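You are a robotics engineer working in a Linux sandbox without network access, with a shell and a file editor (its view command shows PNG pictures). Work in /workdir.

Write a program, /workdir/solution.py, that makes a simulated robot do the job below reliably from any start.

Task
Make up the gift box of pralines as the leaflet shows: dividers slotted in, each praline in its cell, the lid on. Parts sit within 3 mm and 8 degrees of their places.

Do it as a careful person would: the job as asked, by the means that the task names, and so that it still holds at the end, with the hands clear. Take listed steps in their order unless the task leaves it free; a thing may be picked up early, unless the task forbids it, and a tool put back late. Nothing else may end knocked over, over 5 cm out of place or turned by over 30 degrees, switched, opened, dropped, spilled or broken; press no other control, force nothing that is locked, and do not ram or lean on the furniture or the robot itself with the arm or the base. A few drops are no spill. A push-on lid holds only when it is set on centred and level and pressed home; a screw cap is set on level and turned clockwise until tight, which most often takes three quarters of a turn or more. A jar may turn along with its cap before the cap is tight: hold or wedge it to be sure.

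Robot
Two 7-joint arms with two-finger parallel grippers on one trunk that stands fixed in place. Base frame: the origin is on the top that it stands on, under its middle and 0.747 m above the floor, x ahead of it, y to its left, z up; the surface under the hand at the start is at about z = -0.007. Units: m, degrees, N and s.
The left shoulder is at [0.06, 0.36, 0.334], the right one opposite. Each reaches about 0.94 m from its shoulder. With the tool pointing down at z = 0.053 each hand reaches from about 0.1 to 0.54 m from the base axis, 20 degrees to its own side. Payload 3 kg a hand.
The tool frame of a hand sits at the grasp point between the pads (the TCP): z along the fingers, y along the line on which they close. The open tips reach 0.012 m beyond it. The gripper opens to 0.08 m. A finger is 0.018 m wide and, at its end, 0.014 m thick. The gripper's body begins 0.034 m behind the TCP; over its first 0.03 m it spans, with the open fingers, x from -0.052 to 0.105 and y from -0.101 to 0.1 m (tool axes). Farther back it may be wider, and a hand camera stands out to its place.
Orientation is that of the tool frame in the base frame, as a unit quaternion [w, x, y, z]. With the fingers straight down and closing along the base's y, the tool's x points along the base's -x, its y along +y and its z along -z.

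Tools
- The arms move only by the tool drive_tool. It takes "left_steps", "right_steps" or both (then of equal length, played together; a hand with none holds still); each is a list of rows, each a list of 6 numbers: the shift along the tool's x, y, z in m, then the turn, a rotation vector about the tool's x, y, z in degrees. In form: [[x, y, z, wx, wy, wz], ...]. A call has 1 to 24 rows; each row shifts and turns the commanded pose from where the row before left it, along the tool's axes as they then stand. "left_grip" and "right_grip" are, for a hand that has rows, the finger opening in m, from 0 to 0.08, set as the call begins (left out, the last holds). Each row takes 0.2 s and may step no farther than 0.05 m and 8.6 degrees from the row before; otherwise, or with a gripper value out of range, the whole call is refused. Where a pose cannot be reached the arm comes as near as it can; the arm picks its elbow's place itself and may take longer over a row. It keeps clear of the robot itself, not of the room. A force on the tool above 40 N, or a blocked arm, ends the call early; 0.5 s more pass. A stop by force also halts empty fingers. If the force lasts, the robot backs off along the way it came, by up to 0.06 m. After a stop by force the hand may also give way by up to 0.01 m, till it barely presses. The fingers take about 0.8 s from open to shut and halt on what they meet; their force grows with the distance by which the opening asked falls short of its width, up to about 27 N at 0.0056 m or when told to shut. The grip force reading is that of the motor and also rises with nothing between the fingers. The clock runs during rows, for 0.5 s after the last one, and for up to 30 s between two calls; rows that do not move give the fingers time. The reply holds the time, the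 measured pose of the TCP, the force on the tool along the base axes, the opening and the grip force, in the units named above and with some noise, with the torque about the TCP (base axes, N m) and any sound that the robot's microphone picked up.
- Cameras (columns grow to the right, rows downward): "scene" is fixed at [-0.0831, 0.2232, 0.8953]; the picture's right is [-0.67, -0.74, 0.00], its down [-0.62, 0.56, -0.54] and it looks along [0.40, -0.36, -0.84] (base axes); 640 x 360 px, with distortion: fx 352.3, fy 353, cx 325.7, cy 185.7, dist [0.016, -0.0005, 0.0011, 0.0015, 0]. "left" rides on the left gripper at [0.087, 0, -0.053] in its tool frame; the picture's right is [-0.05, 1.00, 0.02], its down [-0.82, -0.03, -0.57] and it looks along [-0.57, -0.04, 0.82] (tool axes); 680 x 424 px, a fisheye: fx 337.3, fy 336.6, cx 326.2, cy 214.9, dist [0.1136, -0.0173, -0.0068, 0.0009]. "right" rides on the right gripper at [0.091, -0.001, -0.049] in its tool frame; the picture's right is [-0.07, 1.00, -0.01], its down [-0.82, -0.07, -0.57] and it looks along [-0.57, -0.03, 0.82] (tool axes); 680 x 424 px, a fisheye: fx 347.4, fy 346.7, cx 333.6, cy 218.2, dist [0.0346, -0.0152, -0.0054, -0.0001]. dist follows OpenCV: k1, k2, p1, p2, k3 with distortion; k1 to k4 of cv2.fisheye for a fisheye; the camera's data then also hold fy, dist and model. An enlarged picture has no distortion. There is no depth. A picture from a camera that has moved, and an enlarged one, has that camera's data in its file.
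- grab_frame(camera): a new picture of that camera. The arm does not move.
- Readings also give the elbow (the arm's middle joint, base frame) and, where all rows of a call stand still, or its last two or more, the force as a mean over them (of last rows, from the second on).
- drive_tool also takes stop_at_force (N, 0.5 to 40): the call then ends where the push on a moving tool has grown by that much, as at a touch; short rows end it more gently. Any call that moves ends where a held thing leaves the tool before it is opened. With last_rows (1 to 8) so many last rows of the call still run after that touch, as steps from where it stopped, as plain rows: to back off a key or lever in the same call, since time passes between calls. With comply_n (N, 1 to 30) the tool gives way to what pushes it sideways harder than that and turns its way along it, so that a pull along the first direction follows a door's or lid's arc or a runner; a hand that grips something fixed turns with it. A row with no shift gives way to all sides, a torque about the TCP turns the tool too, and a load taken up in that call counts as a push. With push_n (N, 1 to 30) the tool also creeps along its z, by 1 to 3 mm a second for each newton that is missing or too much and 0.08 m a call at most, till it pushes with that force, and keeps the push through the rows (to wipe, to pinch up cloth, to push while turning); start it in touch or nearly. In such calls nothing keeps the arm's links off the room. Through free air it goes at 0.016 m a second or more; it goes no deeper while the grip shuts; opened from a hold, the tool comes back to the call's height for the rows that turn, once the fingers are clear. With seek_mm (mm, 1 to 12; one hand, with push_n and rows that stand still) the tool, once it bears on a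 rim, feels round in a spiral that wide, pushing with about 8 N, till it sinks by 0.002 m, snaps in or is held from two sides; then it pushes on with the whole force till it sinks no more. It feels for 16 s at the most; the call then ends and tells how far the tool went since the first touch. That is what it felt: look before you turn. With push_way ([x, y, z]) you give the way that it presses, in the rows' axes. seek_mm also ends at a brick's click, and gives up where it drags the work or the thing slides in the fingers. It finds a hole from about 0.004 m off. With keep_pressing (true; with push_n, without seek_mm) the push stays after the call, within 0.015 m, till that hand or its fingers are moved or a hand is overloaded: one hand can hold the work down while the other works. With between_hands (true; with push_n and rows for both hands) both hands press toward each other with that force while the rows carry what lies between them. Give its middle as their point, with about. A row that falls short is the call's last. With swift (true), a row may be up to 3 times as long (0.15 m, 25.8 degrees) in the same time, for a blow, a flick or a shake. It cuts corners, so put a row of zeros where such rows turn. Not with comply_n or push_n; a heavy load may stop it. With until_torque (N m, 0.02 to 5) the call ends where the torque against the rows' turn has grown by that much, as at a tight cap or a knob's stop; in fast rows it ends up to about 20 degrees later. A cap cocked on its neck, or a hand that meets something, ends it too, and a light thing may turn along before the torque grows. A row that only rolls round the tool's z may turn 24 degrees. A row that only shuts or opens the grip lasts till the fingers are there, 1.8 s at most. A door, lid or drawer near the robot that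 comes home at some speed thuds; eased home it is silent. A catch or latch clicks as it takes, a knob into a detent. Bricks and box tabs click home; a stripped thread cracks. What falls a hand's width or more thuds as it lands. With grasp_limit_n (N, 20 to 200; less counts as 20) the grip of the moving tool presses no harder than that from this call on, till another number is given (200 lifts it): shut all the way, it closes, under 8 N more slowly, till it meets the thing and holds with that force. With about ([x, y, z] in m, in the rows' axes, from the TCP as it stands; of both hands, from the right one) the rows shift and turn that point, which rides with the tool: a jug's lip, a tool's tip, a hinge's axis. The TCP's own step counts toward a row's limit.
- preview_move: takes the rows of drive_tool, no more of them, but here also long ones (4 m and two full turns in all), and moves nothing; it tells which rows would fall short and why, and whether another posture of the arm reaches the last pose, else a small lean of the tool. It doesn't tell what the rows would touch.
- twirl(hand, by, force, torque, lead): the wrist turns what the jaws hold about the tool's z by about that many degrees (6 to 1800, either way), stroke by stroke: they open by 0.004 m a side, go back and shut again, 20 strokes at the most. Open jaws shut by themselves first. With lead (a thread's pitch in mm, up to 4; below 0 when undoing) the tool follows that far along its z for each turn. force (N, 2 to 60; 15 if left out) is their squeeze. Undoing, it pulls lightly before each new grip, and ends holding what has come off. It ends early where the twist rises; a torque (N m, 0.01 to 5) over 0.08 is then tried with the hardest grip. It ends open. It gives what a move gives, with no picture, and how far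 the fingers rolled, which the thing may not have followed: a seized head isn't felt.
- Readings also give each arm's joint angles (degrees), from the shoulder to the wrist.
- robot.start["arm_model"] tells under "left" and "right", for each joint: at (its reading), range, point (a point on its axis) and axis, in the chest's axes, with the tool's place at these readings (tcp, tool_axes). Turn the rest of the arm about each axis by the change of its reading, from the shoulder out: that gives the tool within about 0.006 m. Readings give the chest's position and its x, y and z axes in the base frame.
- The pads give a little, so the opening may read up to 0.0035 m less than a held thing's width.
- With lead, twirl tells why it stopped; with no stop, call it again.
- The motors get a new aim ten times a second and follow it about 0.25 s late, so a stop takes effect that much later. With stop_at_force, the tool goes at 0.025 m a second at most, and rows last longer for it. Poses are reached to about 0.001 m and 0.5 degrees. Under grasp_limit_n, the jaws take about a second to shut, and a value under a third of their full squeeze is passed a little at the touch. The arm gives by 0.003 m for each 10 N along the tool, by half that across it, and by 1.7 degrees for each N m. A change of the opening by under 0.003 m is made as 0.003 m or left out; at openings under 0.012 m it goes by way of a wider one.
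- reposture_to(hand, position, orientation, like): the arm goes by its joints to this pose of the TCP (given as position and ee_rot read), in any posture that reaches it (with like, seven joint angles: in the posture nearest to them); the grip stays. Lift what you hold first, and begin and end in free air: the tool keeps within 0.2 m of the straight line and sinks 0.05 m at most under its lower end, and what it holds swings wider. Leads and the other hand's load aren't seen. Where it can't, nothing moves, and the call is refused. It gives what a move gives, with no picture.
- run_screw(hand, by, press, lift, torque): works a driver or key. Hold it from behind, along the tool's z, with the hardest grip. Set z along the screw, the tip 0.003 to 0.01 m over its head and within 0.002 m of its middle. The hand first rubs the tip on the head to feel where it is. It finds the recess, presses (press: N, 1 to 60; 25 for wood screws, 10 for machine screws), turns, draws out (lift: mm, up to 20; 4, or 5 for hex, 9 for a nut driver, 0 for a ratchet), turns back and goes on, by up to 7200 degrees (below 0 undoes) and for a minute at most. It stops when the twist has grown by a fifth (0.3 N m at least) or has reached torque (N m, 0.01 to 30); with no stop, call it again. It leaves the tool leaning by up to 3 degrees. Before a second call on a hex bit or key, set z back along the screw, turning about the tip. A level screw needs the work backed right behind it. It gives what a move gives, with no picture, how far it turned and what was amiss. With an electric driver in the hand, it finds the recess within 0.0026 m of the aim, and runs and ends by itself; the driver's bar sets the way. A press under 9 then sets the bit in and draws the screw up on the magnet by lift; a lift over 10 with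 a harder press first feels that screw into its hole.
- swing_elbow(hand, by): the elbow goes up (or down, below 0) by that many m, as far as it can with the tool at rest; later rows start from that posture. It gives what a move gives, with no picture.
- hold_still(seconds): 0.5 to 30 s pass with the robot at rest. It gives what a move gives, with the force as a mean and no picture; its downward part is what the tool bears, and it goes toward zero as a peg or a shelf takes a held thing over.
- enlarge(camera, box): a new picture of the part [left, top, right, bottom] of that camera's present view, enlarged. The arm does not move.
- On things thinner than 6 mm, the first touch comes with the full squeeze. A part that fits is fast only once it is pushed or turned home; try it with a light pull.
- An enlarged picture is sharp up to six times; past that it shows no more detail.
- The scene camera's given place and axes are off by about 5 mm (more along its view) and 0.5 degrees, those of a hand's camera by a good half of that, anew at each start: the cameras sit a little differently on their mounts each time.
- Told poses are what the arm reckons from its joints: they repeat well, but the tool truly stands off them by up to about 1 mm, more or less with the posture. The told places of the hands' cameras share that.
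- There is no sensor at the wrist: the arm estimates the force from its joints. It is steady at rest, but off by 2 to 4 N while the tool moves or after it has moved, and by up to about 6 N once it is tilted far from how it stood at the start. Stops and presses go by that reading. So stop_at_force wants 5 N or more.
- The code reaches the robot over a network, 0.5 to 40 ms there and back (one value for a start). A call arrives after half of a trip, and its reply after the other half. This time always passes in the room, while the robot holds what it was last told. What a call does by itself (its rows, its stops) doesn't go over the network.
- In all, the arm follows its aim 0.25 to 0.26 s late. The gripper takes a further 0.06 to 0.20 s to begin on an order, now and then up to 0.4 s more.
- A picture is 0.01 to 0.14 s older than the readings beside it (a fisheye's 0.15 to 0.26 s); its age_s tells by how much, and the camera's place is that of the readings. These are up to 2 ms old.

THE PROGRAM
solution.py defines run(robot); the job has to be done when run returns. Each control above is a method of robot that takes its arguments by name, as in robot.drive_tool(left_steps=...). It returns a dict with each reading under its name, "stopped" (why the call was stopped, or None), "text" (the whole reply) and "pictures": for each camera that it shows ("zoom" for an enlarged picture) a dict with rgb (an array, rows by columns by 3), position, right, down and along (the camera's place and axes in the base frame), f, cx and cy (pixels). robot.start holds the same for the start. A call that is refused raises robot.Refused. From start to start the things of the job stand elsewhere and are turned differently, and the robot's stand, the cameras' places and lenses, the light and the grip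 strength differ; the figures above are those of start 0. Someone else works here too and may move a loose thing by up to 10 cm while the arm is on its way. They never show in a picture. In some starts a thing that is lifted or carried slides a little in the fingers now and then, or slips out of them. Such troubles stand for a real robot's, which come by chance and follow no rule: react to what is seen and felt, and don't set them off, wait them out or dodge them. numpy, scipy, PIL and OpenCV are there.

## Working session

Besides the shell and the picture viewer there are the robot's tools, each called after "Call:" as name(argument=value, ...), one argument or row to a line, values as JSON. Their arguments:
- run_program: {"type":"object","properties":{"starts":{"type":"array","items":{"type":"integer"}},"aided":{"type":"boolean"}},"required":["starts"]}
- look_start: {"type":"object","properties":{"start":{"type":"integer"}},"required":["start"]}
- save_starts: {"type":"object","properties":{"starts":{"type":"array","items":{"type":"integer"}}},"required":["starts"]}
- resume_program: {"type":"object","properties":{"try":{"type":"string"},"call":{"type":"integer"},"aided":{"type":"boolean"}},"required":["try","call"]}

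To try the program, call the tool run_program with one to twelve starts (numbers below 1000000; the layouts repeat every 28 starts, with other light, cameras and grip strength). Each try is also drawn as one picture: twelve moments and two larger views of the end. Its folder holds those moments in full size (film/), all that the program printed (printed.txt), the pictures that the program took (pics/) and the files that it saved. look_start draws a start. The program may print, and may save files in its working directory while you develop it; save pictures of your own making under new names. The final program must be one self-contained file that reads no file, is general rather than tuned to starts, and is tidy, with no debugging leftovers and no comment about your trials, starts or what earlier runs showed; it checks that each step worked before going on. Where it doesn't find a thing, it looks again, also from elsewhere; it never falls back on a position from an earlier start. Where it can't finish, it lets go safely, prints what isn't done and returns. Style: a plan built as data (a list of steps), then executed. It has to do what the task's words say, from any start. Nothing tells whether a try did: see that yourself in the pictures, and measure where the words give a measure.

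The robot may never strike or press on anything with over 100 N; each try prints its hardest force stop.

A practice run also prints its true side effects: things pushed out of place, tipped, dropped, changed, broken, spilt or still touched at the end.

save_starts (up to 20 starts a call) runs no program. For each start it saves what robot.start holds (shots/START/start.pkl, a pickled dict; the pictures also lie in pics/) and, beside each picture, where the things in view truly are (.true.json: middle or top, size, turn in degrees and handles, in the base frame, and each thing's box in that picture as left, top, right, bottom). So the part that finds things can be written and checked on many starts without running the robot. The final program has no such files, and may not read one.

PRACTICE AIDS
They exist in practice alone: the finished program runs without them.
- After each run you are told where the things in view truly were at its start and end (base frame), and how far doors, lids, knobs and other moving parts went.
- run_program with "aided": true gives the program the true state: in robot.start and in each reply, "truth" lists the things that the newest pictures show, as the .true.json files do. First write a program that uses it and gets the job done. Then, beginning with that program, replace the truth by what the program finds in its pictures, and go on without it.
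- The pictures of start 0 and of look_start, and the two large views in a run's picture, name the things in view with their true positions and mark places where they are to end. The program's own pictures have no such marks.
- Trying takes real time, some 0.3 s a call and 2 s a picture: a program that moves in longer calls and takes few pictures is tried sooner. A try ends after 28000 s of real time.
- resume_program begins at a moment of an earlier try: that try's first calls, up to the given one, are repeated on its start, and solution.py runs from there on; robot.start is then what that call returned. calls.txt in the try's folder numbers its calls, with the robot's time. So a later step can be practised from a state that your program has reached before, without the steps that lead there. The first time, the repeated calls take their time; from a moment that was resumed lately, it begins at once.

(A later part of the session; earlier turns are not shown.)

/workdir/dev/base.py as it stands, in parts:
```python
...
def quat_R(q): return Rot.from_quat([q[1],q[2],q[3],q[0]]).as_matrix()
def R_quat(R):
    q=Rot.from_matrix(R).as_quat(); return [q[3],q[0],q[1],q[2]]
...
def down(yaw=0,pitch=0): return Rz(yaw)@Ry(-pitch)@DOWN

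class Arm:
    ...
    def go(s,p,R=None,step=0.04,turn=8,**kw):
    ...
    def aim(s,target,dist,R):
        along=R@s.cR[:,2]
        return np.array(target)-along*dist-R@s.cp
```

View /workdir/v/a.png

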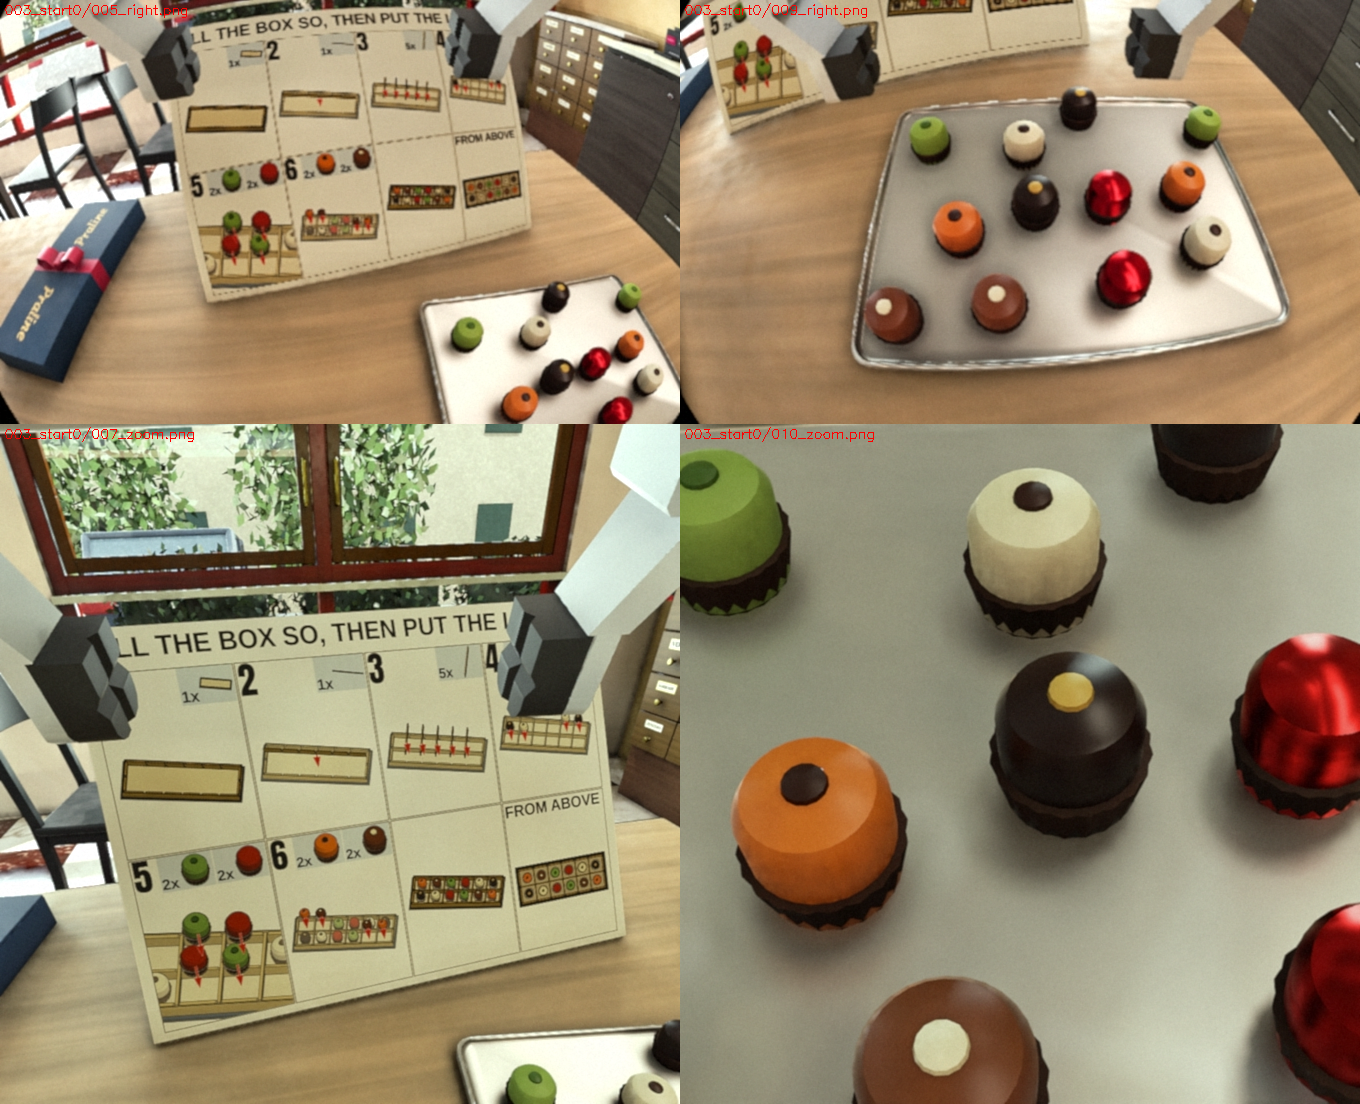

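View /workdir/v/b.png

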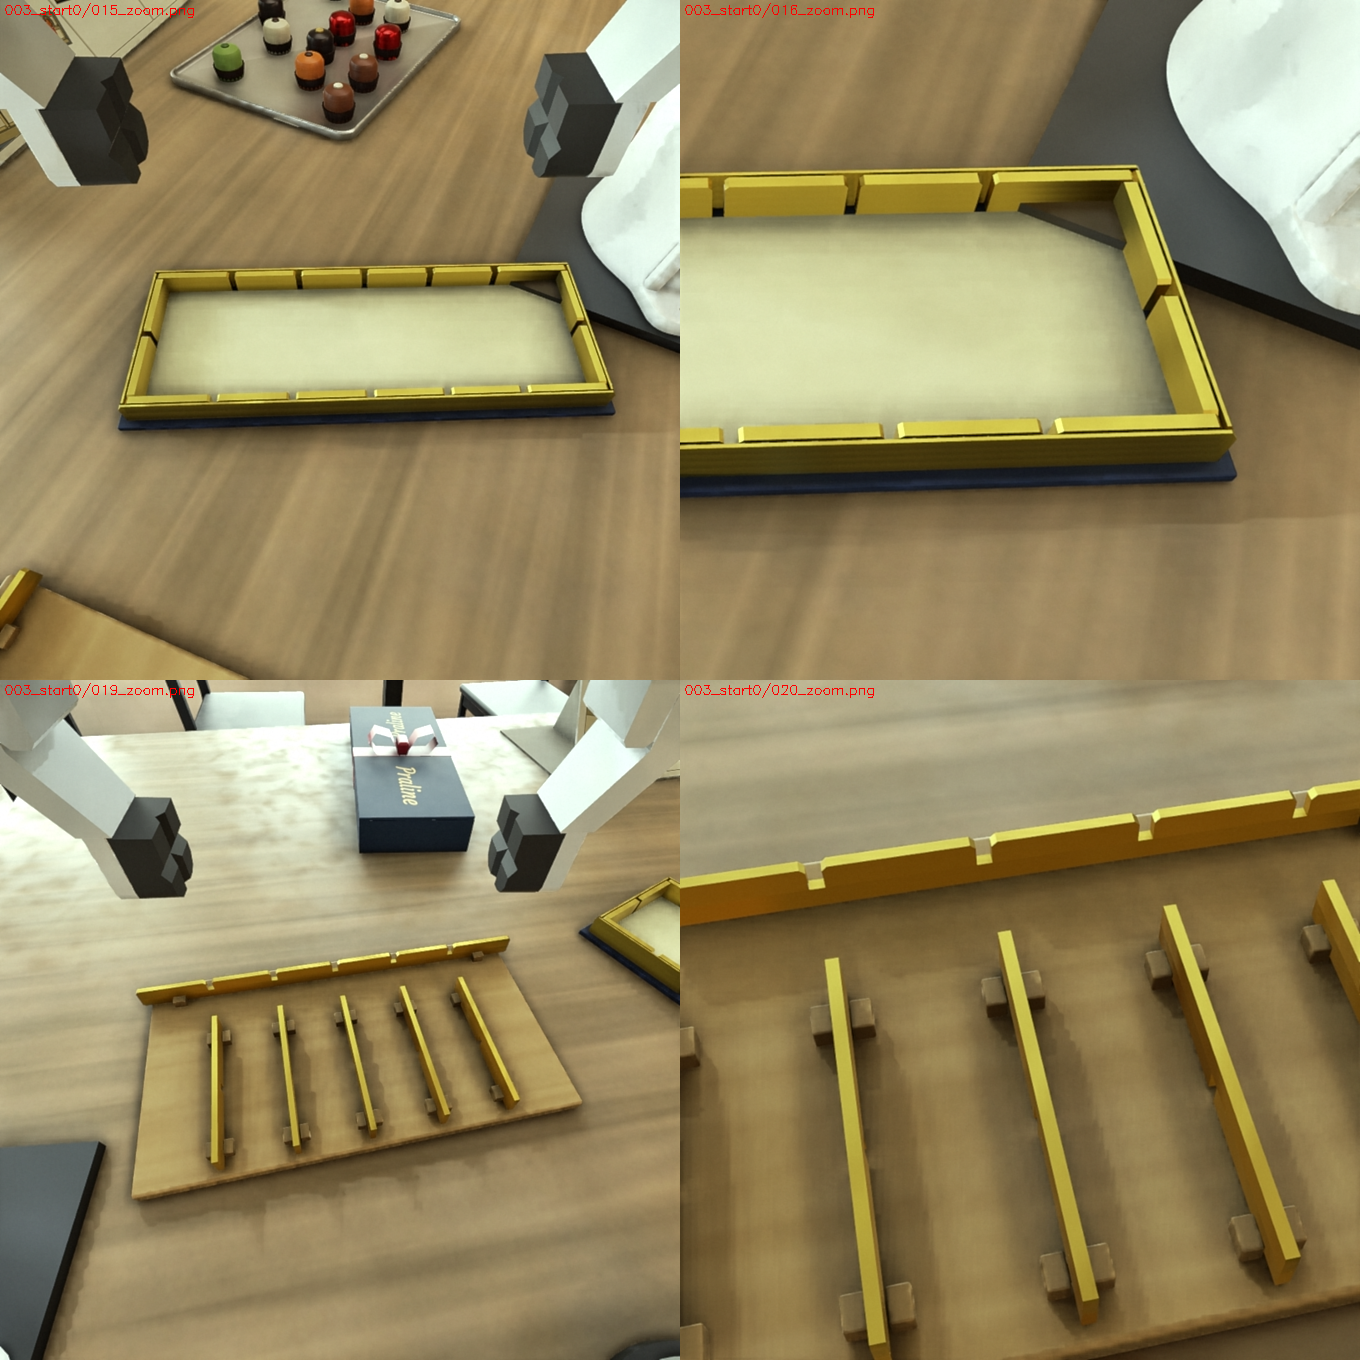

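View /workdir/v/c.png

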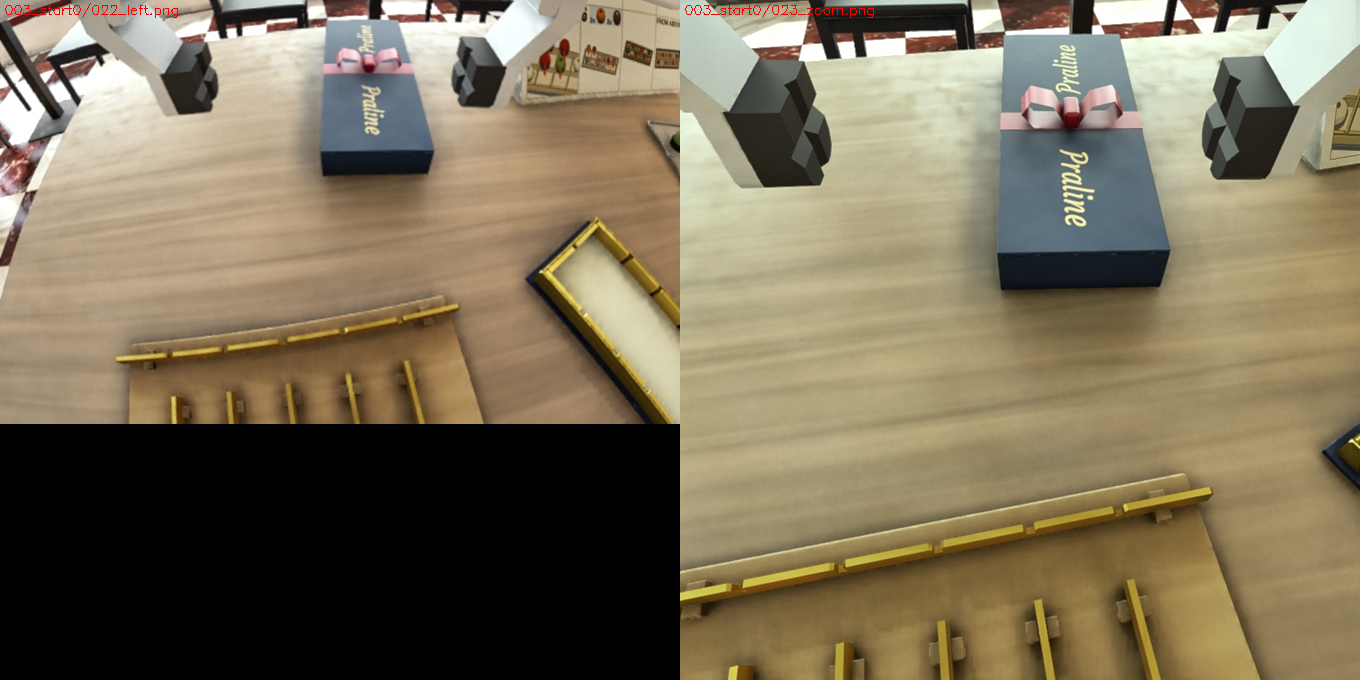

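Call:
save_starts(
  starts=[28,56,31,59,34,62,47,75,1003,20011],
)

```text
shots/28: start.pkl, pics/000_scene.true.json, pics/000_right.true.json, pics/000_left.true.json
shots/56: start.pkl, pics/000_scene.true.json, pics/000_right.true.json, pics/000_left.true.json
shots/31: start.pkl, pics/000_scene.true.json, pics/000_right.true.json, pics/000_left.true.json
shots/59: start.pkl, pics/000_scene.true.json, pics/000_right.true.json, pics/000_left.true.json
shots/34: start.pkl, pics/000_scene.true.json, pics/000_right.true.json, pics/000_left.true.json
shots/62: start.pkl, pics/000_scene.true.json, pics/000_right.true.json, pics/000_left.true.json
shots/47: start.pkl, pics/000_scene.true.json, pics/000_right.true.json, pics/000_left.true.json
shots/75: start.pkl, pics/000_scene.true.json, pics/000_right.true.json, pics/000_left.true.json
shots/1003: start.pkl, pics/000_scene.true.json, pics/000_right.true.json, pics/000_left.true.json
shots/20011: start.pkl, pics/000_scene.true.json, pics/000_right.true.json, pics/000_left.true.json
```

```bash
cd /workdir; python3 -c "
import json,pickle,numpy as np
for i in [0,28,56,3,31,59,6,34,62,19,47,75,20011,23,1003]:
    T=json.load(open(f'/workdir/shots/{i}/pics/000_scene.true.json'))['things']
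    d=pickle.load(open(f'/workdir/shots/{i}/start.pkl','rb'))
    P=np.array([t['centre'] for t in T if t['name'].endswith('praline')])
    print(i,d['left_position'],d['right_position'],'box',T[0]['centre'],T[0]['size'][0],T[0]['yaw'],'long',T[1]['centre'],T[1]['yaw'],'P',P.mean(0).round(3), d['pictures']['scene']['position'])
L=np.array([.06,.36]);R=np.array([.06,-.36])
for i in range(28):
    T=sum([json.load(open(f'/workdir/shots/{i}/pics/000_{c}.true.json'))['things'] for c in ('scene','left','right')],[])
    P=np.array([t['centre'][:2] for t in T if t['name'].endswith('praline')])
    D=np.array([t['centre'][:2] for t in T if t['name'].endswith('divider')])
    b=T[0];a=np.radians(b['yaw']);u=np.array([np.cos(a),np.sin(a)]);v=np.array([-u[1],u[0]])
    C=np.array([np.array(b['centre'][:2])+u*x+v*y for x in (-.1,0,.1) for y in (-.02,.02)])
    f=lambda X,B:'%.2f-%.2f'%(np.linalg.norm(X-B,axis=1).min(),np.linalg.norm(X-B,axis=1).max())
    print(i,'div L',f(D,L),'R',f(D,R),'| box L',f(C,L),'R',f(C,R),'pole',f(C,np.array([0,0])),'| pral L',f(P,L),'R',f(P,R))
"
```

```text
0 [0.5734, -0.0823, 0.2495] [0.3995, -0.5104, 0.281] box [0.217, -0.178, 0.001] 0.272 -150.0 long [0.267, 0.132, 0.007] -82.0 P [ 0.413 -0.456  0.01 ] [-0.0831  0.2232  0.8953]
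28 [0.5563, -0.0608, 0.3268] [0.4771, -0.4952, 0.3375] box [0.217, -0.178, 0.001] 0.272 -150.0 long [0.267, 0.132, 0.007] -82.0 P [ 0.413 -0.456  0.01 ] [ 0.1115 -0.872   0.738 ]
56 [0.5528, -0.0874, 0.3349] [0.463, -0.5112, 0.3386] box [0.217, -0.178, 0.001] 0.272 -150.0 long [0.267, 0.133, 0.007] -82.0 P [ 0.413 -0.456  0.01 ] [ 0.2336 -1.2099  0.9127]
3 [0.5496, -0.077, 0.2802] [0.4661, -0.4838, 0.2936] box [0.264, -0.167, 0.002] 0.272 92.0 long [0.227, 0.182, 0.008] -74.0 P [ 0.392 -0.449  0.01 ] [ 0.1616 -0.9137  0.7368]
31 [0.5503, -0.1009, 0.2887] [0.3425, -0.4906, 0.3145] box [0.264, -0.167, 0.002] 0.272 92.0 long [0.227, 0.182, 0.008] -73.0 P [ 0.392 -0.449  0.01 ] [-0.2915  0.3991  0.7366]
59 [0.5552, -0.0743, 0.2775] [0.4114, -0.5312, 0.2533] box [0.264, -0.167, 0.002] 0.272 92.0 long [0.134, 0.237, 0.008] -74.0 P [ 0.382 -0.443  0.01 ] [-0.4517  0.6375  0.9443]
6 [0.5897, -0.0344, 0.2808] [0.4341, -0.4984, 0.3372] box [0.209, -0.135, 0.0] 0.266 39.0 long [0.282, 0.173, 0.006] -69.0 P [ 0.272 -0.406  0.008] [ 0.0824 -0.9534  0.6551]
34 [0.5534, -0.0845, 0.2812] [0.4113, -0.4512, 0.3318] box [0.209, -0.135, 0.0] 0.266 39.0 long [0.282, 0.173, 0.006] -69.0 P [ 0.272 -0.406  0.008] [-0.0323 -1.0721  1.0549]
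62 [0.5751, -0.0346, 0.2936] [0.2977, -0.4515, 0.3222] box [0.209, -0.135, 0.0] 0.266 39.0 long [0.282, 0.173, 0.006] -69.0 P [ 0.272 -0.406  0.008] [-0.3102  0.3494  0.9153]
19 [0.5459, -0.0061, 0.2381] [0.4637, -0.4943, 0.2712] box [0.341, 0.014, 0.003] 0.257 166.0 long [0.296, 0.304, 0.009] -68.0 P [ 0.307 -0.374  0.012] [-0.4646 -1.2676  1.1167]
47 [0.6053, -0.0637, 0.3127] [0.3938, -0.5244, 0.3302] box [0.341, 0.014, 0.003] 0.257 166.0 long [0.296, 0.304, 0.009] -68.0 P [ 0.307 -0.374  0.012] [-0.0316 -0.0864  1.1149]
75 [0.4841, -0.0307, 0.2566] [0.4099, -0.3999, 0.303] box [0.341, 0.014, 0.003] 0.257 166.0 long [0.296, 0.304, 0.009] -68.0 P [ 0.307 -0.374  0.012] [-0.4855 -1.4326  0.8153]
20011 [0.4848, -0.0022, 0.2861] [0.4365, -0.5424, 0.2691] box [0.341, 0.014, 0.003] 0.257 166.0 long [0.296, 0.304, 0.009] -68.0 P [ 0.307 -0.374  0.012] [ 0.0059 -0.7289  0.8545]
23 [0.6084, 0.0026, 0.3012] [0.4376, -0.5214, 0.302] box [0.359, -0.111, 0.006] 0.271 58.0 long [0.271, 0.193, 0.012] -61.0 P [ 0.466 -0.354  0.014] [-0.5041  0.6415  0.8493]
1003 [0.5751, -0.058, 0.2347] [0.4429, -0.4655, 0.3325] box [0.359, -0.111, 0.006] 0.271 58.0 long [0.271, 0.193, 0.012] -61.0 P [ 0.466 -0.354  0.014] [-0.2266  0.2327  0.9035]
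0 div L 0.20-0.35 R 0.43-0.57 | box L 0.53-0.61 R 0.14-0.34 pole 0.24-0.35 | pral L 0.79-0.96 R 0.29-0.45
1 div L 0.22-0.33 R 0.79-0.94 | box L 0.20-0.40 R 0.60-0.67 pole 0.31-0.47 | pral L 0.44-0.61 R 0.18-0.37
2 div L 0.17-0.31 R 0.78-0.91 | box L 0.31-0.42 R 0.42-0.58 pole 0.20-0.40 | pral L 0.47-0.64 R 0.16-0.32
3 div L 0.14-0.30 R 0.46-0.60 | box L 0.46-0.67 R 0.21-0.37 pole 0.25-0.39 | pral L 0.79-0.98 R 0.28-0.42
4 div L 0.18-0.26 R 0.73-0.89 | box L 0.29-0.38 R 0.43-0.63 pole 0.22-0.40 | pral L 0.51-0.68 R 0.13-0.35
5 div L 0.16-0.32 R 0.47-0.58 | box L 0.50-0.59 R 0.25-0.45 pole 0.28-0.40 | pral L 0.74-0.94 R 0.28-0.42
6 div L 0.19-0.34 R 0.47-0.59 | box L 0.47-0.58 R 0.17-0.37 pole 0.22-0.31 | pral L 0.71-0.90 R 0.16-0.31
7 div L 0.23-0.34 R 0.47-0.62 | box L 0.41-0.58 R 0.32-0.41 pole 0.19-0.39 | pral L 0.73-0.94 R 0.19-0.39
8 div L 0.19-0.26 R 0.68-0.84 | box L 0.17-0.32 R 0.50-0.56 pole 0.17-0.32 | pral L 0.42-0.63 R 0.29-0.46
9 div L 0.20-0.29 R 0.56-0.70 | box L 0.36-0.47 R 0.36-0.52 pole 0.18-0.38 | pral L 0.53-0.74 R 0.19-0.35
10 div L 0.22-0.29 R 0.80-0.92 | box L 0.22-0.42 R 0.44-0.61 pole 0.27-0.34 | pral L 0.48-0.66 R 0.19-0.36
11 div L 0.18-0.31 R 0.74-0.87 | box L 0.22-0.42 R 0.54-0.59 pole 0.25-0.42 | pral L 0.54-0.74 R 0.24-0.42
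12 div L 0.22-0.31 R 0.57-0.72 | box L 0.38-0.45 R 0.35-0.53 pole 0.18-0.38 | pral L 0.61-0.82 R 0.24-0.37
13 div L 0.32-0.41 R 0.80-0.95 | box L 0.15-0.36 R 0.48-0.62 pole 0.25-0.32 | pral L 0.45-0.60 R 0.15-0.34
14 div L 0.21-0.30 R 0.68-0.82 | box L 0.23-0.37 R 0.46-0.55 pole 0.15-0.34 | pral L 0.54-0.73 R 0.18-0.37
15 div L 0.15-0.28 R 0.79-0.94 | box L 0.15-0.36 R 0.59-0.64 pole 0.29-0.42 | pral L 0.41-0.59 R 0.17-0.40
16 div L 0.21-0.32 R 0.43-0.59 | box L 0.56-0.68 R 0.21-0.41 pole 0.36-0.42 | pral L 0.84-1.02 R 0.25-0.43
17 div L 0.18-0.27 R 0.54-0.69 | box L 0.46-0.61 R 0.32-0.49 pole 0.26-0.46 | pral L 0.71-0.90 R 0.27-0.42
18 div L 0.18-0.29 R 0.46-0.58 | box L 0.44-0.53 R 0.24-0.35 pole 0.11-0.31 | pral L 0.66-0.85 R 0.27-0.41
19 div L 0.14-0.25 R 0.60-0.72 | box L 0.36-0.54 R 0.42-0.53 pole 0.24-0.44 | pral L 0.69-0.85 R 0.19-0.32
20 div L 0.17-0.26 R 0.55-0.69 | box L 0.42-0.49 R 0.28-0.43 pole 0.13-0.33 | pral L 0.79-0.92 R 0.29-0.43
21 div L 0.17-0.27 R 0.55-0.61 | box L 0.49-0.55 R 0.25-0.44 pole 0.21-0.39 | pral L 0.70-0.87 R 0.16-0.35
22 div L 0.19-0.32 R 0.44-0.58 | box L 0.51-0.66 R 0.15-0.35 pole 0.30-0.36 | pral L 0.81-0.98 R 0.19-0.35
23 div L 0.17-0.33 R 0.49-0.60 | box L 0.50-0.62 R 0.29-0.49 pole 0.34-0.43 | pral L 0.73-0.95 R 0.35-0.48
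24 div L 0.20-0.33 R 0.41-0.57 | box L 0.57-0.68 R 0.22-0.42 pole 0.30-0.48 | pral L 0.81-1.03 R 0.24-0.39
25 div L 0.20-0.28 R 0.59-0.73 | box L 0.40-0.52 R 0.29-0.49 pole 0.23-0.36 | pral L 0.72-0.89 R 0.23-0.37
26 div L 0.21-0.31 R 0.56-0.69 | box L 0.37-0.57 R 0.30-0.48 pole 0.27-0.35 | pral L 0.71-0.92 R 0.17-0.35
27 div L 0.32-0.39 R 0.72-0.86 | box L 0.26-0.44 R 0.48-0.58 pole 0.22-0.42 | pral L 0.57-0.77 R 0.17-0.36
```

```bash
cd /workdir; cat > dev/kin.py <<'EOF'
import numpy as np
SHOULDER = np.array([0.06, -0.36, 0.334])
UPPER, CRANK, FORE, WRIST, TOOL = 0.316, 0.0825, 0.384, 0.088, 0.207
LIMITS = np.array([[-164, 164], [-99, 99], [-164, 164], [6, 174], [-164, 164], [-33, 179], [-209, 119]], float)
MIRROR = {"right": np.array([1.0, 1, 1]), "left": np.array([1.0, -1, 1])}

def dot(a, b):
    return (a * b).sum(-1)

def unit(v):
    return v / np.maximum(np.linalg.norm(v, axis=-1, keepdims=True), 1e-12)

def spin(axis, degrees):
    a = np.radians(np.asarray(degrees, float))
    i, j = (axis + 1) % 3, (axis + 2) % 3
    m = np.zeros(a.shape + (3, 3))
    m[..., axis, axis] = 1
    m[..., i, i] = m[..., j, j] = np.cos(a)
    m[..., j, i] = np.sin(a)
    m[..., i, j] = -np.sin(a)
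    return m

def links(side, q):
    """Frames (origin, axes) of the turret, upper arm, elbow, forearm, wrist and tool."""
    q = np.asarray(q, float)
    r1 = spin(2, q[..., 0])
    r2 = r1 @ spin(1, q[..., 1])
    r3 = r2 @ spin(2, q[..., 2])
    r4 = r3 @ spin(1, q[..., 3])
    r5 = r4 @ spin(2, q[..., 4])
    r6 = r5 @ spin(1, q[..., 5])
    r7 = r6 @ spin(2, q[..., 6])
    shoulder = np.broadcast_to(SHOULDER, r1.shape[:-1])
    elbow = shoulder + r3 @ [CRANK, 0, UPPER]
    wrist = elbow + r4 @ [-CRANK, 0, FORE]
    tcp = wrist + r6 @ [-WRIST, 0, TOOL]
    m = MIRROR[side]
    return [(p * m, r * np.outer(m, m)) for p, r in
            ((shoulder, r1), (shoulder, r2), (elbow, r3), (elbow, r4), (wrist, r5), (wrist, r6), (tcp, r7))]

def postures(side, p, r, last):
    """Joint angles [branch, len(last), 7] that give the pose with the given last joints; nan where none."""
    m = MIRROR[side]
    p, r = p * m, r * np.outer(m, m)
    r6 = r @ spin(2, -last)
    reach = p - r6 @ [-WRIST, 0, TOOL] - SHOULDER
    a, b = np.hypot(UPPER, CRANK), np.hypot(FORE, CRANK)
    found = []
    with np.errstate(invalid="ignore"):
        q4 = np.degrees(np.arccos((dot(reach, reach) - a * a - b * b) / (2 * a * b))
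                        + np.arctan2(CRANK, UPPER) + np.arctan2(CRANK, FORE))
        in4 = spin(1, -q4) @ [CRANK, 0, UPPER] + [-CRANK, 0, FORE]
        in6 = np.einsum("...ji,...j->...i", r6, reach)
        for sign in (1, -1):
            q6 = np.degrees(sign * np.arccos(in4[..., 2] / np.hypot(in6[..., 0], in6[..., 2]))
                            - np.arctan2(in6[..., 0], in6[..., 2]))
            in5 = np.einsum("...ij,...j->...i", spin(1, q6), in6)
            q5 = np.degrees(np.arctan2(0, in4[..., 0]) - np.arctan2(in5[..., 1], in5[..., 0]))
            r3 = r6 @ spin(1, -q6) @ spin(2, -q5) @ spin(1, -q4)
            for s in (1, -1):
                q1 = np.degrees(np.arctan2(s * r3[..., 1, 2], s * r3[..., 0, 2]))
                q2 = s * np.degrees(np.arccos(np.clip(r3[..., 2, 2], -1, 1)))
                q3 = np.degrees(np.arctan2(s * r3[..., 2, 1], -s * r3[..., 2, 0]))
                found.append(np.stack([q1, q2, q3, q4, (q5 + 180) % 360 - 180, (q6 + 107) % 360 - 107, last + 0 * q4], -1))
    return np.array(found)
EOF
cat > dev/t1.py <<'EOF'
import pickle,glob,sys; sys.path.insert(0,'dev')
from kin import *; from base import *
E=[]
for f in sorted(glob.glob('shots/*/start.pkl')):
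    d=pickle.load(open(f,'rb'))
    for s in ('left','right'):
        q=np.array(d[s+'_joint angles']); p,R=links(s,q)[-1]
        e=np.r_[(p-d[s+'_position'])*1000,Rot.from_matrix(R.T@quat_R(d[s+'_ee_rot'])).as_rotvec(degrees=True)]
        Q=postures(s,p,R,np.array([q[6]]))[:,0]
        E.append(np.r_[e,np.nanmin(np.abs(Q-q).max(1)),np.linalg.norm(links(s,q)[2][0]-d[s+'_elbow'])*1000])
E=np.array(E); print(E[::2].mean(0).round(2),E[1::2].mean(0).round(2),E.std(0).round(2),np.abs(E).max(0).round(2),sep='\n')
for i in range(0,28,3):
    d=pickle.load(open(f'shots/{i}/start.pkl','rb'))
    print(i,d['chest position'],d['left_joint angles'],d['right_joint angles'])
    for s in ('left','right'):
        pic=d['pictures'][s];R=quat_R(d[s+'_ee_rot'])
        print('   ',(R.T@(pic['position']-d[s+'_position'])).round(4),(R.T@pic['along']).round(3),(R.T@pic['right']).round(3),pic['f'],pic['cx'],pic['cy'],pic['model'],pic['dist'],pic['rgb'].shape)
EOF
python3 dev/t1.py
```

```text
[ 0.05  0.07 -0.07  0.01 -0.01 -0.01  0.    0.58]
[ 0.02  0.02 -0.01 -0.    0.   -0.    0.    0.51]
[0.32 0.33 0.38 0.04 0.06 0.06 0.   0.18]
[0.89 0.82 0.91 0.1  0.17 0.14 0.   1.13]
0 [0.0, 0.0, 0.334] [0.7, 37.5, 50.3, 92.2, -31.1, 65.2, 58.6] [-25.2, -27.6, 1.3, 154.5, 0.8, 53.1, -24.4]
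    [ 0.088   0.     -0.0513] [-0.573 -0.044  0.819] [-0.049  0.999  0.019] 337.3 326.2 214.9 fisheye [ 0.1136 -0.0173 -0.0068  0.0009] (424, 680, 3)
    [ 0.0915 -0.0022 -0.0497] [-0.57  -0.034  0.821] [-0.075  0.997 -0.011] 347.4 333.6 218.2 fisheye [ 0.0346 -0.0152 -0.0054 -0.0001] (424, 680, 3)
3 [-0.0, -0.0001, 0.334] [-6.8, 35.9, 60.1, 95.7, -33.1, 68.2, 61.5] [-17.5, -18.7, 0.5, 144.8, 0.3, 53.6, -17.1]
    [ 0.0871 -0.0019 -0.0509] [-0.503 -0.038  0.864] [-0.012  0.999  0.038] 340.5 324.7 216.0 fisheye [ 1.221e-01 -2.060e-02 -6.500e-03  1.000e-04] (424, 680, 3)
    [ 0.0864 -0.0054 -0.0526] [-0.617 -0.057  0.785] [-0.07   0.997  0.017] 348.7 344.9 208.4 fisheye [ 0.0512 -0.0341 -0.0059  0.0005] (424, 680, 3)
6 [0.0002, -0.0001, 0.3341] [36.9, 22.0, -0.3, 96.1, 0.1, 61.9, 36.5] [-20.6, -26.3, 0.3, 144.7, 0.1, 61.7, -20.4]
    [ 0.084  -0.0023 -0.0473] [-0.589  0.033  0.808] [ 0.023  0.999 -0.024] 346.1 323.7 212.7 fisheye [ 0.0547 -0.0172 -0.0039  0.0008] (424, 680, 3)
    [ 0.0928 -0.007  -0.0527] [-0.627 -0.005  0.779] [0.055 0.997 0.05 ] 366.6 360.4 216.7 fisheye [ 0.0409 -0.0101 -0.0063  0.0005] (424, 680, 3)
9 [-0.0002, -0.0, 0.334] [32.1, 8.2, 4.8, 120.2, -0.9, 51.6, 37.5] [-2.9, -29.9, 0.8, 150.9, 0.4, 59.0, -2.6]
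    [ 0.0912 -0.0056 -0.0506] [-0.556 -0.02   0.831] [-0.027  1.     0.006] 337.7 332.7 210.6 fisheye [ 0.0712 -0.002  -0.0026 -0.0002] (424, 680, 3)
    [ 0.0857  0.004  -0.0496] [-0.557  0.063  0.828] [ 0.039  0.998 -0.049] 322.9 334.5 209.8 fisheye [ 0.0927 -0.0135 -0.007  -0.0003] (424, 680, 3)
12 [0.0, 0.0, 0.3339] [42.0, 5.2, -15.5, 124.6, 1.8, 50.5, 25.5] [-0.4, -34.9, 4.5, 158.2, 3.0, 56.7, 1.7]
    [ 0.0901 -0.0033 -0.0468] [-0.559  0.052  0.827] [-0.035  0.996 -0.086] 331.0 334.4 217.7 fisheye [ 0.0786 -0.0081 -0.0033  0.0013] (424, 680, 3)
    [ 0.0933 -0.0013 -0.0513] [-0.599  0.028  0.8  ] [0.074 0.997 0.021] 328.6 354.1 205.9 fisheye [ 0.0674 -0.0252 -0.0037  0.0009] (424, 680, 3)
15 [0.0, -0.0001, 0.3341] [-16.0, -14.8, 1.2, 145.0, 0.3, 49.8, -15.1] [31.4, 3.6, 5.1, 129.8, -0.4, 46.6, 36.7]
    [ 0.0901  0.0032 -0.0466] [-0.562  0.037  0.826] [0.084 0.996 0.013] 341.2 351.2 209.1 fisheye [ 0.0632 -0.0242 -0.0033  0.0007] (424, 680, 3)
    [ 0.0927  0.0025 -0.0538] [-0.51   0.021  0.86 ] [-0.047  0.998 -0.053] 352.2 326.0 218.4 fisheye [ 0.0863 -0.0264 -0.0058  0.0005] (424, 680, 3)
18 [0.0001, 0.0001, 0.3341] [36.0, 23.5, 3.1, 85.4, -1.3, 71.2, 39.3] [-35.7, -32.0, 2.0, 150.5, 1.2, 61.4, -34.5]
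    [ 0.0846 -0.0042 -0.0462] [-0.554 -0.007  0.833] [0.011 1.    0.016] 354.5 360.4 223.7 fisheye [ 0.0928 -0.0218 -0.0016  0.0008] (424, 680, 3)
    [ 0.0913  0.0024 -0.0488] [-0.549  0.028  0.835] [0.054 0.999 0.002] 371.0 339.8 224.7 fisheye [ 0.0328 -0.0088 -0.0049 -0.    ] (424, 680, 3)
21 [-0.0002, -0.0, 0.3341] [33.5, 20.0, 0.0, 91.5, 0.0, 68.6, 33.5] [-35.6, -20.3, 3.8, 155.0, 1.9, 45.2, -33.4]
    [ 0.0913  0.004  -0.0526] [-0.593 -0.034  0.805] [-0.003  0.999  0.041] 362.3 319.6 214.6 fisheye [ 0.0509 -0.0109 -0.0026  0.001 ] (424, 680, 3)
    [ 0.086  -0.0055 -0.0493] [-0.532  0.033  0.846] [ 0.041  0.999 -0.013] 365.3 321.4 212.8 fisheye [ 0.0608 -0.0174 -0.0071  0.0003] (424, 680, 3)
24 [0.0001, -0.0001, 0.3339] [39.1, 25.0, 4.5, 90.2, -2.2, 64.8, 44.2] [-26.1, -27.7, 1.3, 153.6, 0.8, 54.2, -25.4]
    [ 0.0941  0.0041 -0.0494] [-0.545 -0.057  0.837] [-0.058  0.998  0.03 ] 357.9 335.9 200.4 fisheye [ 0.0855 -0.0149 -0.0079  0.0007] (424, 680, 3)
    [ 0.0902 -0.0029 -0.0519] [-0.52  -0.05   0.853] [-0.029  0.999  0.041] 337.7 329.8 213.0 fisheye [ 0.0491 -0.0178 -0.0066 -0.0002] (424, 680, 3)
27 [0.0001, 0.0, 0.334] [12.3, -0.9, 6.7, 126.8, 0.2, 54.2, 18.9] [9.2, 9.4, 5.4, 114.1, -1.0, 56.5, 15.3]
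    [ 0.0883  0.0045 -0.0512] [-0.564  0.032  0.825] [ 0.053  0.999 -0.002] 341.5 332.3 216.2 fisheye [ 0.0455 -0.0226 -0.0038  0.0001] (424, 680, 3)
    [ 0.0839  0.0013 -0.0486] [-0.629 -0.024  0.777] [-0.091  0.995 -0.043] 332.3 329.2 210.0 fisheye [ 0.0495  0.0009 -0.0028  0.0002] (424, 680, 3)
```

```bash
cd /workdir; cat > dev/log.py <<'EOF'
import pickle
class Logged:
    def __init__(s,robot):
        s._r=robot; s.start=robot.start; s.Refused=robot.Refused; s.log=[]; s._n=0
        s._add('start',{},robot.start)
    def _add(s,name,kw,r):
        r=dict(r); r['pictures']={c:{k:v for k,v in p.items() if k!='rgb'} for c,p in r.get('pictures',{}).items()}
        with open('log.pkl','ab') as f: pickle.dump((s._n,name,kw,r),f)
        s._n+=1
    def __getattr__(s,name):
        def call(**kw):
            try: r=getattr(s._r,name)(**kw)
            except s.Refused as e:
                s._add(name,kw,{'refused':str(e)}); raise
            s._add(name,kw,r); return r
        return call
EOF
cat dev/base.py dev/kin.py dev/log.py > solution.py; cat >> solution.py <<'EOF'
def zoom(robot,cam,half=100,c=(333,212)):
    return robot.enlarge(camera=cam,box=[c[0]-half,max(0,c[1]-half),c[0]+half,min(423,c[1]+half)])
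def repost(A,p,R,pref=None):
    Q=postures(A.n,np.array(p),R,np.arange(-205,116,1.0)).reshape(-1,7)
    Q=Q[((Q>LIMITS[:,0]+3)&(Q<LIMITS[:,1]-3)).all(1)]
    if not len(Q): print('no IK',p); return
    el=links(A.n,Q)[2][0][:,2]
    cost=np.abs(Q[:,2])+np.abs(Q[:,4])*0.2-el*500 if pref is None else pref(Q)
    q=Q[np.argmin(cost)]
    t0=A.last['t']
    try: r=A.r.reposture_to(hand=A.n,position=[float(x) for x in p],orientation=[float(x) for x in R_quat(R)],like=[float(x) for x in q])
    except A.r.Refused as e:
        print('refused',e,q.round(1)); return
    A.last=r; A.p=np.array(p); A.R=R
    print('repost',np.round(p,3),q.round(1),r[A.n+'_joint angles'],((np.array(r[A.n+'_position'])-p)*1000).round(1),Rot.from_matrix(R.T@quat_R(r[A.n+'_ee_rot'])).as_rotvec(degrees=True).round(2),r['t'],r['stopped'])
    return r
def run(robot):
    robot=Logged(robot)
    L=Arm(robot,'left'); Rr=Arm(robot,'right')
    T=robot.start['truth']
    box=[t for t in T if t['name']=='long praline box'][0]
    sh=[t for t in T if t['name']=='short gold divider']
    Rr.go([0.5,-0.35,0.35])
    r=repost(Rr,[0.35,-0.5,0.3],down(0)); print(r['text'])
    L.go([0.45,0.3,0.3])
    for yaw,pitch,d in ((-8,-30,0.3),(-98,-30,0.3),(-98,0,0.27),(-50,10,0.3),(82,-15,0.3)):
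        R=down(yaw,pitch); repost(L,L.aim(box['centre'],d,R),R); zoom(robot,'left',170)
    R=down(-98,-30); repost(L,L.aim(np.array(box['centre'])+[0.11,-0.015,0],0.16,R),R); zoom(robot,'left',130); zoom(robot,'left',57)
    R=down(-8,5); repost(L,L.aim(np.array(box['centre'])+[0.125,-0.017,0],0.16,R),R); zoom(robot,'left',130); zoom(robot,'left',57)
    for yaw,pitch,d in ((0,-30,0.3),(0,0,0.27),(90,0,0.27),(-90,-10,0.27)):
        R=down(yaw,pitch); repost(L,L.aim(np.array(sh[2]['centre'])+[0.02,0,0],d,R),R); zoom(robot,'left',170)
    R=down(90,10); repost(L,L.aim(np.array(sh[0]['centre']),0.17,R),R); zoom(robot,'left',110)
    lid=np.array([0.59,0.27,0.03])
    for yaw,pitch,d in ((0,-30,0.3),(0,10,0.25),(-90,10,0.25),(45,0,0.25)):
        R=down(yaw,pitch); repost(L,L.aim(lid,d,R),R); r=zoom(robot,'left',200); zoom(robot,'left',80); print([t for t in r['truth'] if 'lid' in t['name']])
    P=[t for t in T if t['name']=='orange praline'][0]
    for yaw,pitch,d in ((0,-30,0.2),(60,20,0.2),(120,0,0.2)):
        R=down(yaw,pitch); repost(Rr,Rr.aim(P['centre'],d,R),R); zoom(robot,'right',57)
    # the left gripper seen by the right camera
    c=np.array([0.4,0.15,0.2])
    R=down(60,55); repost(Rr,Rr.aim(c+[0,0,0.02],0.35,R),R)
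    for yaw in (60,150,-30):
        repost(L,c,down(yaw)); zoom(robot,'right',200); zoom(robot,'right',70)
    for g in (0.08,0.04,0.026,0.012,0.0):
        r=L.go(c,grip=g); r=L.go(c); print(g,r['left_opening'],r['left_finger_force'])
        zoom(robot,'left',110 if g<0.05 else 200,(333,310))
    repost(L,c,down(60)); zoom(robot,'right',57)
    robot.grab_frame(camera='scene')
EOF
```

```text
(no output)
```

Call:
run_program(
  starts=[27],
  aided=true,
)

```text
start 27: the program ran to its end; ended at 98 s after 75 calls; force stops 0; side effects: none; picture: runs/005_start27/film.png
truly, at the start (base frame, m): long praline box middle [0.298, 0.109, 0.003], turned 172.0 degrees; long gold divider middle [0.452, 0.363, 0.009], turned -90.0 degrees; short gold divider middle [0.379, 0.441, 0.009], turned -90.0 degrees; short gold divider middle [0.379, 0.402, 0.009], turned -90.0 degrees; short gold divider middle [0.379, 0.363, 0.009], turned -90.0 degrees; short gold divider middle [0.379, 0.324, 0.009], turned -90.0 degrees; short gold divider middle [0.379, 0.285, 0.009], turned -90.0 degrees; dark praline middle [0.242, -0.269, 0.012], turned -172.0 degrees; white praline middle [0.361, -0.167, 0.012], turned -74.0 degrees; cherry praline middle [0.238, -0.183, 0.012], turned 15.0 degrees; pistachio praline middle [0.355, -0.347, 0.012], turned 176.0 degrees; milk praline middle [0.242, -0.223, 0.012], turned -3.0 degrees; orange praline middle [0.323, -0.24, 0.012], turned -156.0 degrees; dark praline middle [0.305, -0.17, 0.012], turned -146.0 degrees; white praline middle [0.338, -0.297, 0.012], turned 90.0 degrees; cherry praline middle [0.229, -0.342, 0.012], turned 23.0 degrees
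truly, at the end (base frame, m): long praline box middle [0.298, 0.109, 0.003], turned 172.0 degrees; long gold divider middle [0.452, 0.363, 0.009], turned -90.0 degrees; short gold divider middle [0.379, 0.441, 0.009], turned -90.0 degrees; short gold divider middle [0.379, 0.402, 0.009], turned -90.0 degrees; short gold divider middle [0.379, 0.363, 0.009], turned -90.0 degrees; short gold divider middle [0.379, 0.324, 0.009], turned -90.0 degrees; short gold divider middle [0.379, 0.285, 0.009], turned -90.0 degrees; dark praline middle [0.242, -0.269, 0.012], turned -172.0 degrees; white praline middle [0.361, -0.167, 0.012], turned -74.0 degrees; cherry praline middle [0.238, -0.183, 0.012], turned 15.0 degrees; pistachio praline middle [0.355, -0.347, 0.012], turned 176.0 degrees; milk praline middle [0.242, -0.223, 0.012], turned -3.0 degrees; orange praline middle [0.323, -0.24, 0.012], turned -156.0 degrees; dark praline middle [0.305, -0.17, 0.012], turned -146.0 degrees; white praline middle [0.338, -0.297, 0.012], turned 90.0 degrees; cherry praline middle [0.229, -0.342, 0.012], turned 23.0 degrees
3] [-0.   0.4  0.1] [-0.06 -0.14  0.25] 52.6 None
[]
repost [0.561 0.224 0.185] [ 16.4   7.7  -1.2 132.9   0.3  39.4  60. ] [19.2, 7.7, -4.0, 132.9, 0.8, 39.4, 59.7] [ 0.  0. -0.] [ 0.    0.   -0.13] 57.2 None
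[]
repost [ 0.34  -0.237  0.125] [ -8.   -1.   27.3 153.6  11.9  56.5  10. ] [-5.6, -1.1, 24.9, 153.7, 12.0, 56.4, 10.0] [-0.4  0.  -0.1] [-0.11 -0.09 -0.03] 59.9 None
refused it found no way there; nothing moved [  80.3  -21.7  -64.9  170.9  126.6   -6.8 -173. ]
repost [ 0.341 -0.278  0.119] [  55.7   12.7  -45.   144.6 -160.5  -27.7   54. ] [56.7, 12.7, -46.2, 144.7, -160.2, -27.8, 53.6] [-0.3 -0.   0.6] [0. 0. 0.] 64.7 None
repost [ 0.263 -0.073  0.237] [  50.4  -31.9    9.3  168.4  160.6   12.8 -158. ] [46.6, -32.4, 14.8, 169.0, 157.5, 13.9, -152.1] [ 0.4  0.4 -0.2] [-0.12 -0.06 -0.  ] 72.9 None
repost [0.4  0.15 0.2 ] [ 32.8 -12.6  -1.1 154.9  -0.4  37.7  92. ] [32.5, -12.6, -0.7, 154.9, -0.5, 37.7, 92.2] [-0.3 -0.1 -0.3] [ 0.02 -0.26 -0.  ] 74.4 None
repost [0.4  0.15 0.2 ] [  32.8  -12.6   -1.1  154.9   -0.4   37.7 -178. ] [35.6, -12.6, -4.0, 155.0, -1.3, 37.5, -177.5] [ 0.  -0.3 -0.4] [-0.08  0.14  0.13] 81.5 None
repost [0.4  0.15 0.2 ] [ 32.8 -12.6  -1.1 154.9  -0.4  37.7   2. ] [29.0, -12.6, 2.9, 154.9, 0.8, 37.7, 1.3] [ 0.  -0.1 -0.2] [-0.11  0.03 -0.2 ] 86.5 None
left go [0.4  0.15 0.2 ] err [ 0.  -0.1 -0.3] None [29.0, -12.6, 2.9, 154.9, 0.8, 37.7, 1.3] []
left go [0.4  0.15 0.2 ] err [ 0.  -0.1 -0.2] None [29.0, -12.6, 2.9, 154.9, 0.8, 37.7, 1.3] []
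0.08 0.0799 0.1
left go [0.4  0.15 0.2 ] err [ 0.  -0.1 -0.3] None [29.0, -12.6, 2.9, 154.9, 0.8, 37.7, 1.3] []
left go [0.4  0.15 0.2 ] err [ 0.  -0.1 -0.3] None [29.0, -12.6, 2.9, 154.9, 0.8, 37.7, 1.3] []
0.04 0.0401 0.0
left go [0.4  0.15 0.2 ] err [ 0.  -0.1 -0.3] None [29.0, -12.6, 2.9, 154.9, 0.8, 37.7, 1.3] []
left go [0.4  0.15 0.2 ] err [ 0.  -0.1 -0.3] None [29.0, -12.6, 2.9, 154.9, 0.8, 37.7, 1.3] []
0.026 0.0258 0.0
left go [0.4  0.15 0.2 ] err [ 0.  -0.1 -0.4] None [29.0, -12.6, 2.9, 154.9, 0.8, 37.6, 1.3] []
left go [0.4  0.15 0.2 ] err [ 0.  -0.1 -0.4] None [29.0, -12.6, 2.9, 154.9, 0.8, 37.6, 1.3] []
0.012 0.0119 0.0
left go [0.4  0.15 0.2 ] err [ 0.  -0.2 -0.4] None [29.0, -12.6, 2.9, 154.9, 0.8, 37.6, 1.3] []
left go [0.4  0.15 0.2 ] err [ 0.  -0.2 -0.4] None [29.0, -12.6, 2.9, 154.9, 0.8, 37.6, 1.3] []
0.0 0.0 24.0
repost [0.4  0.15 0.2 ] [ 32.8 -12.6  -1.1 154.9  -0.4  37.7  92. ] [30.1, -12.7, 1.6, 154.9, 0.8, 37.6, 91.1] [ 0.1 -0.1  0.1] [ 0.1   0.06 -0.  ] 97.8 None
```

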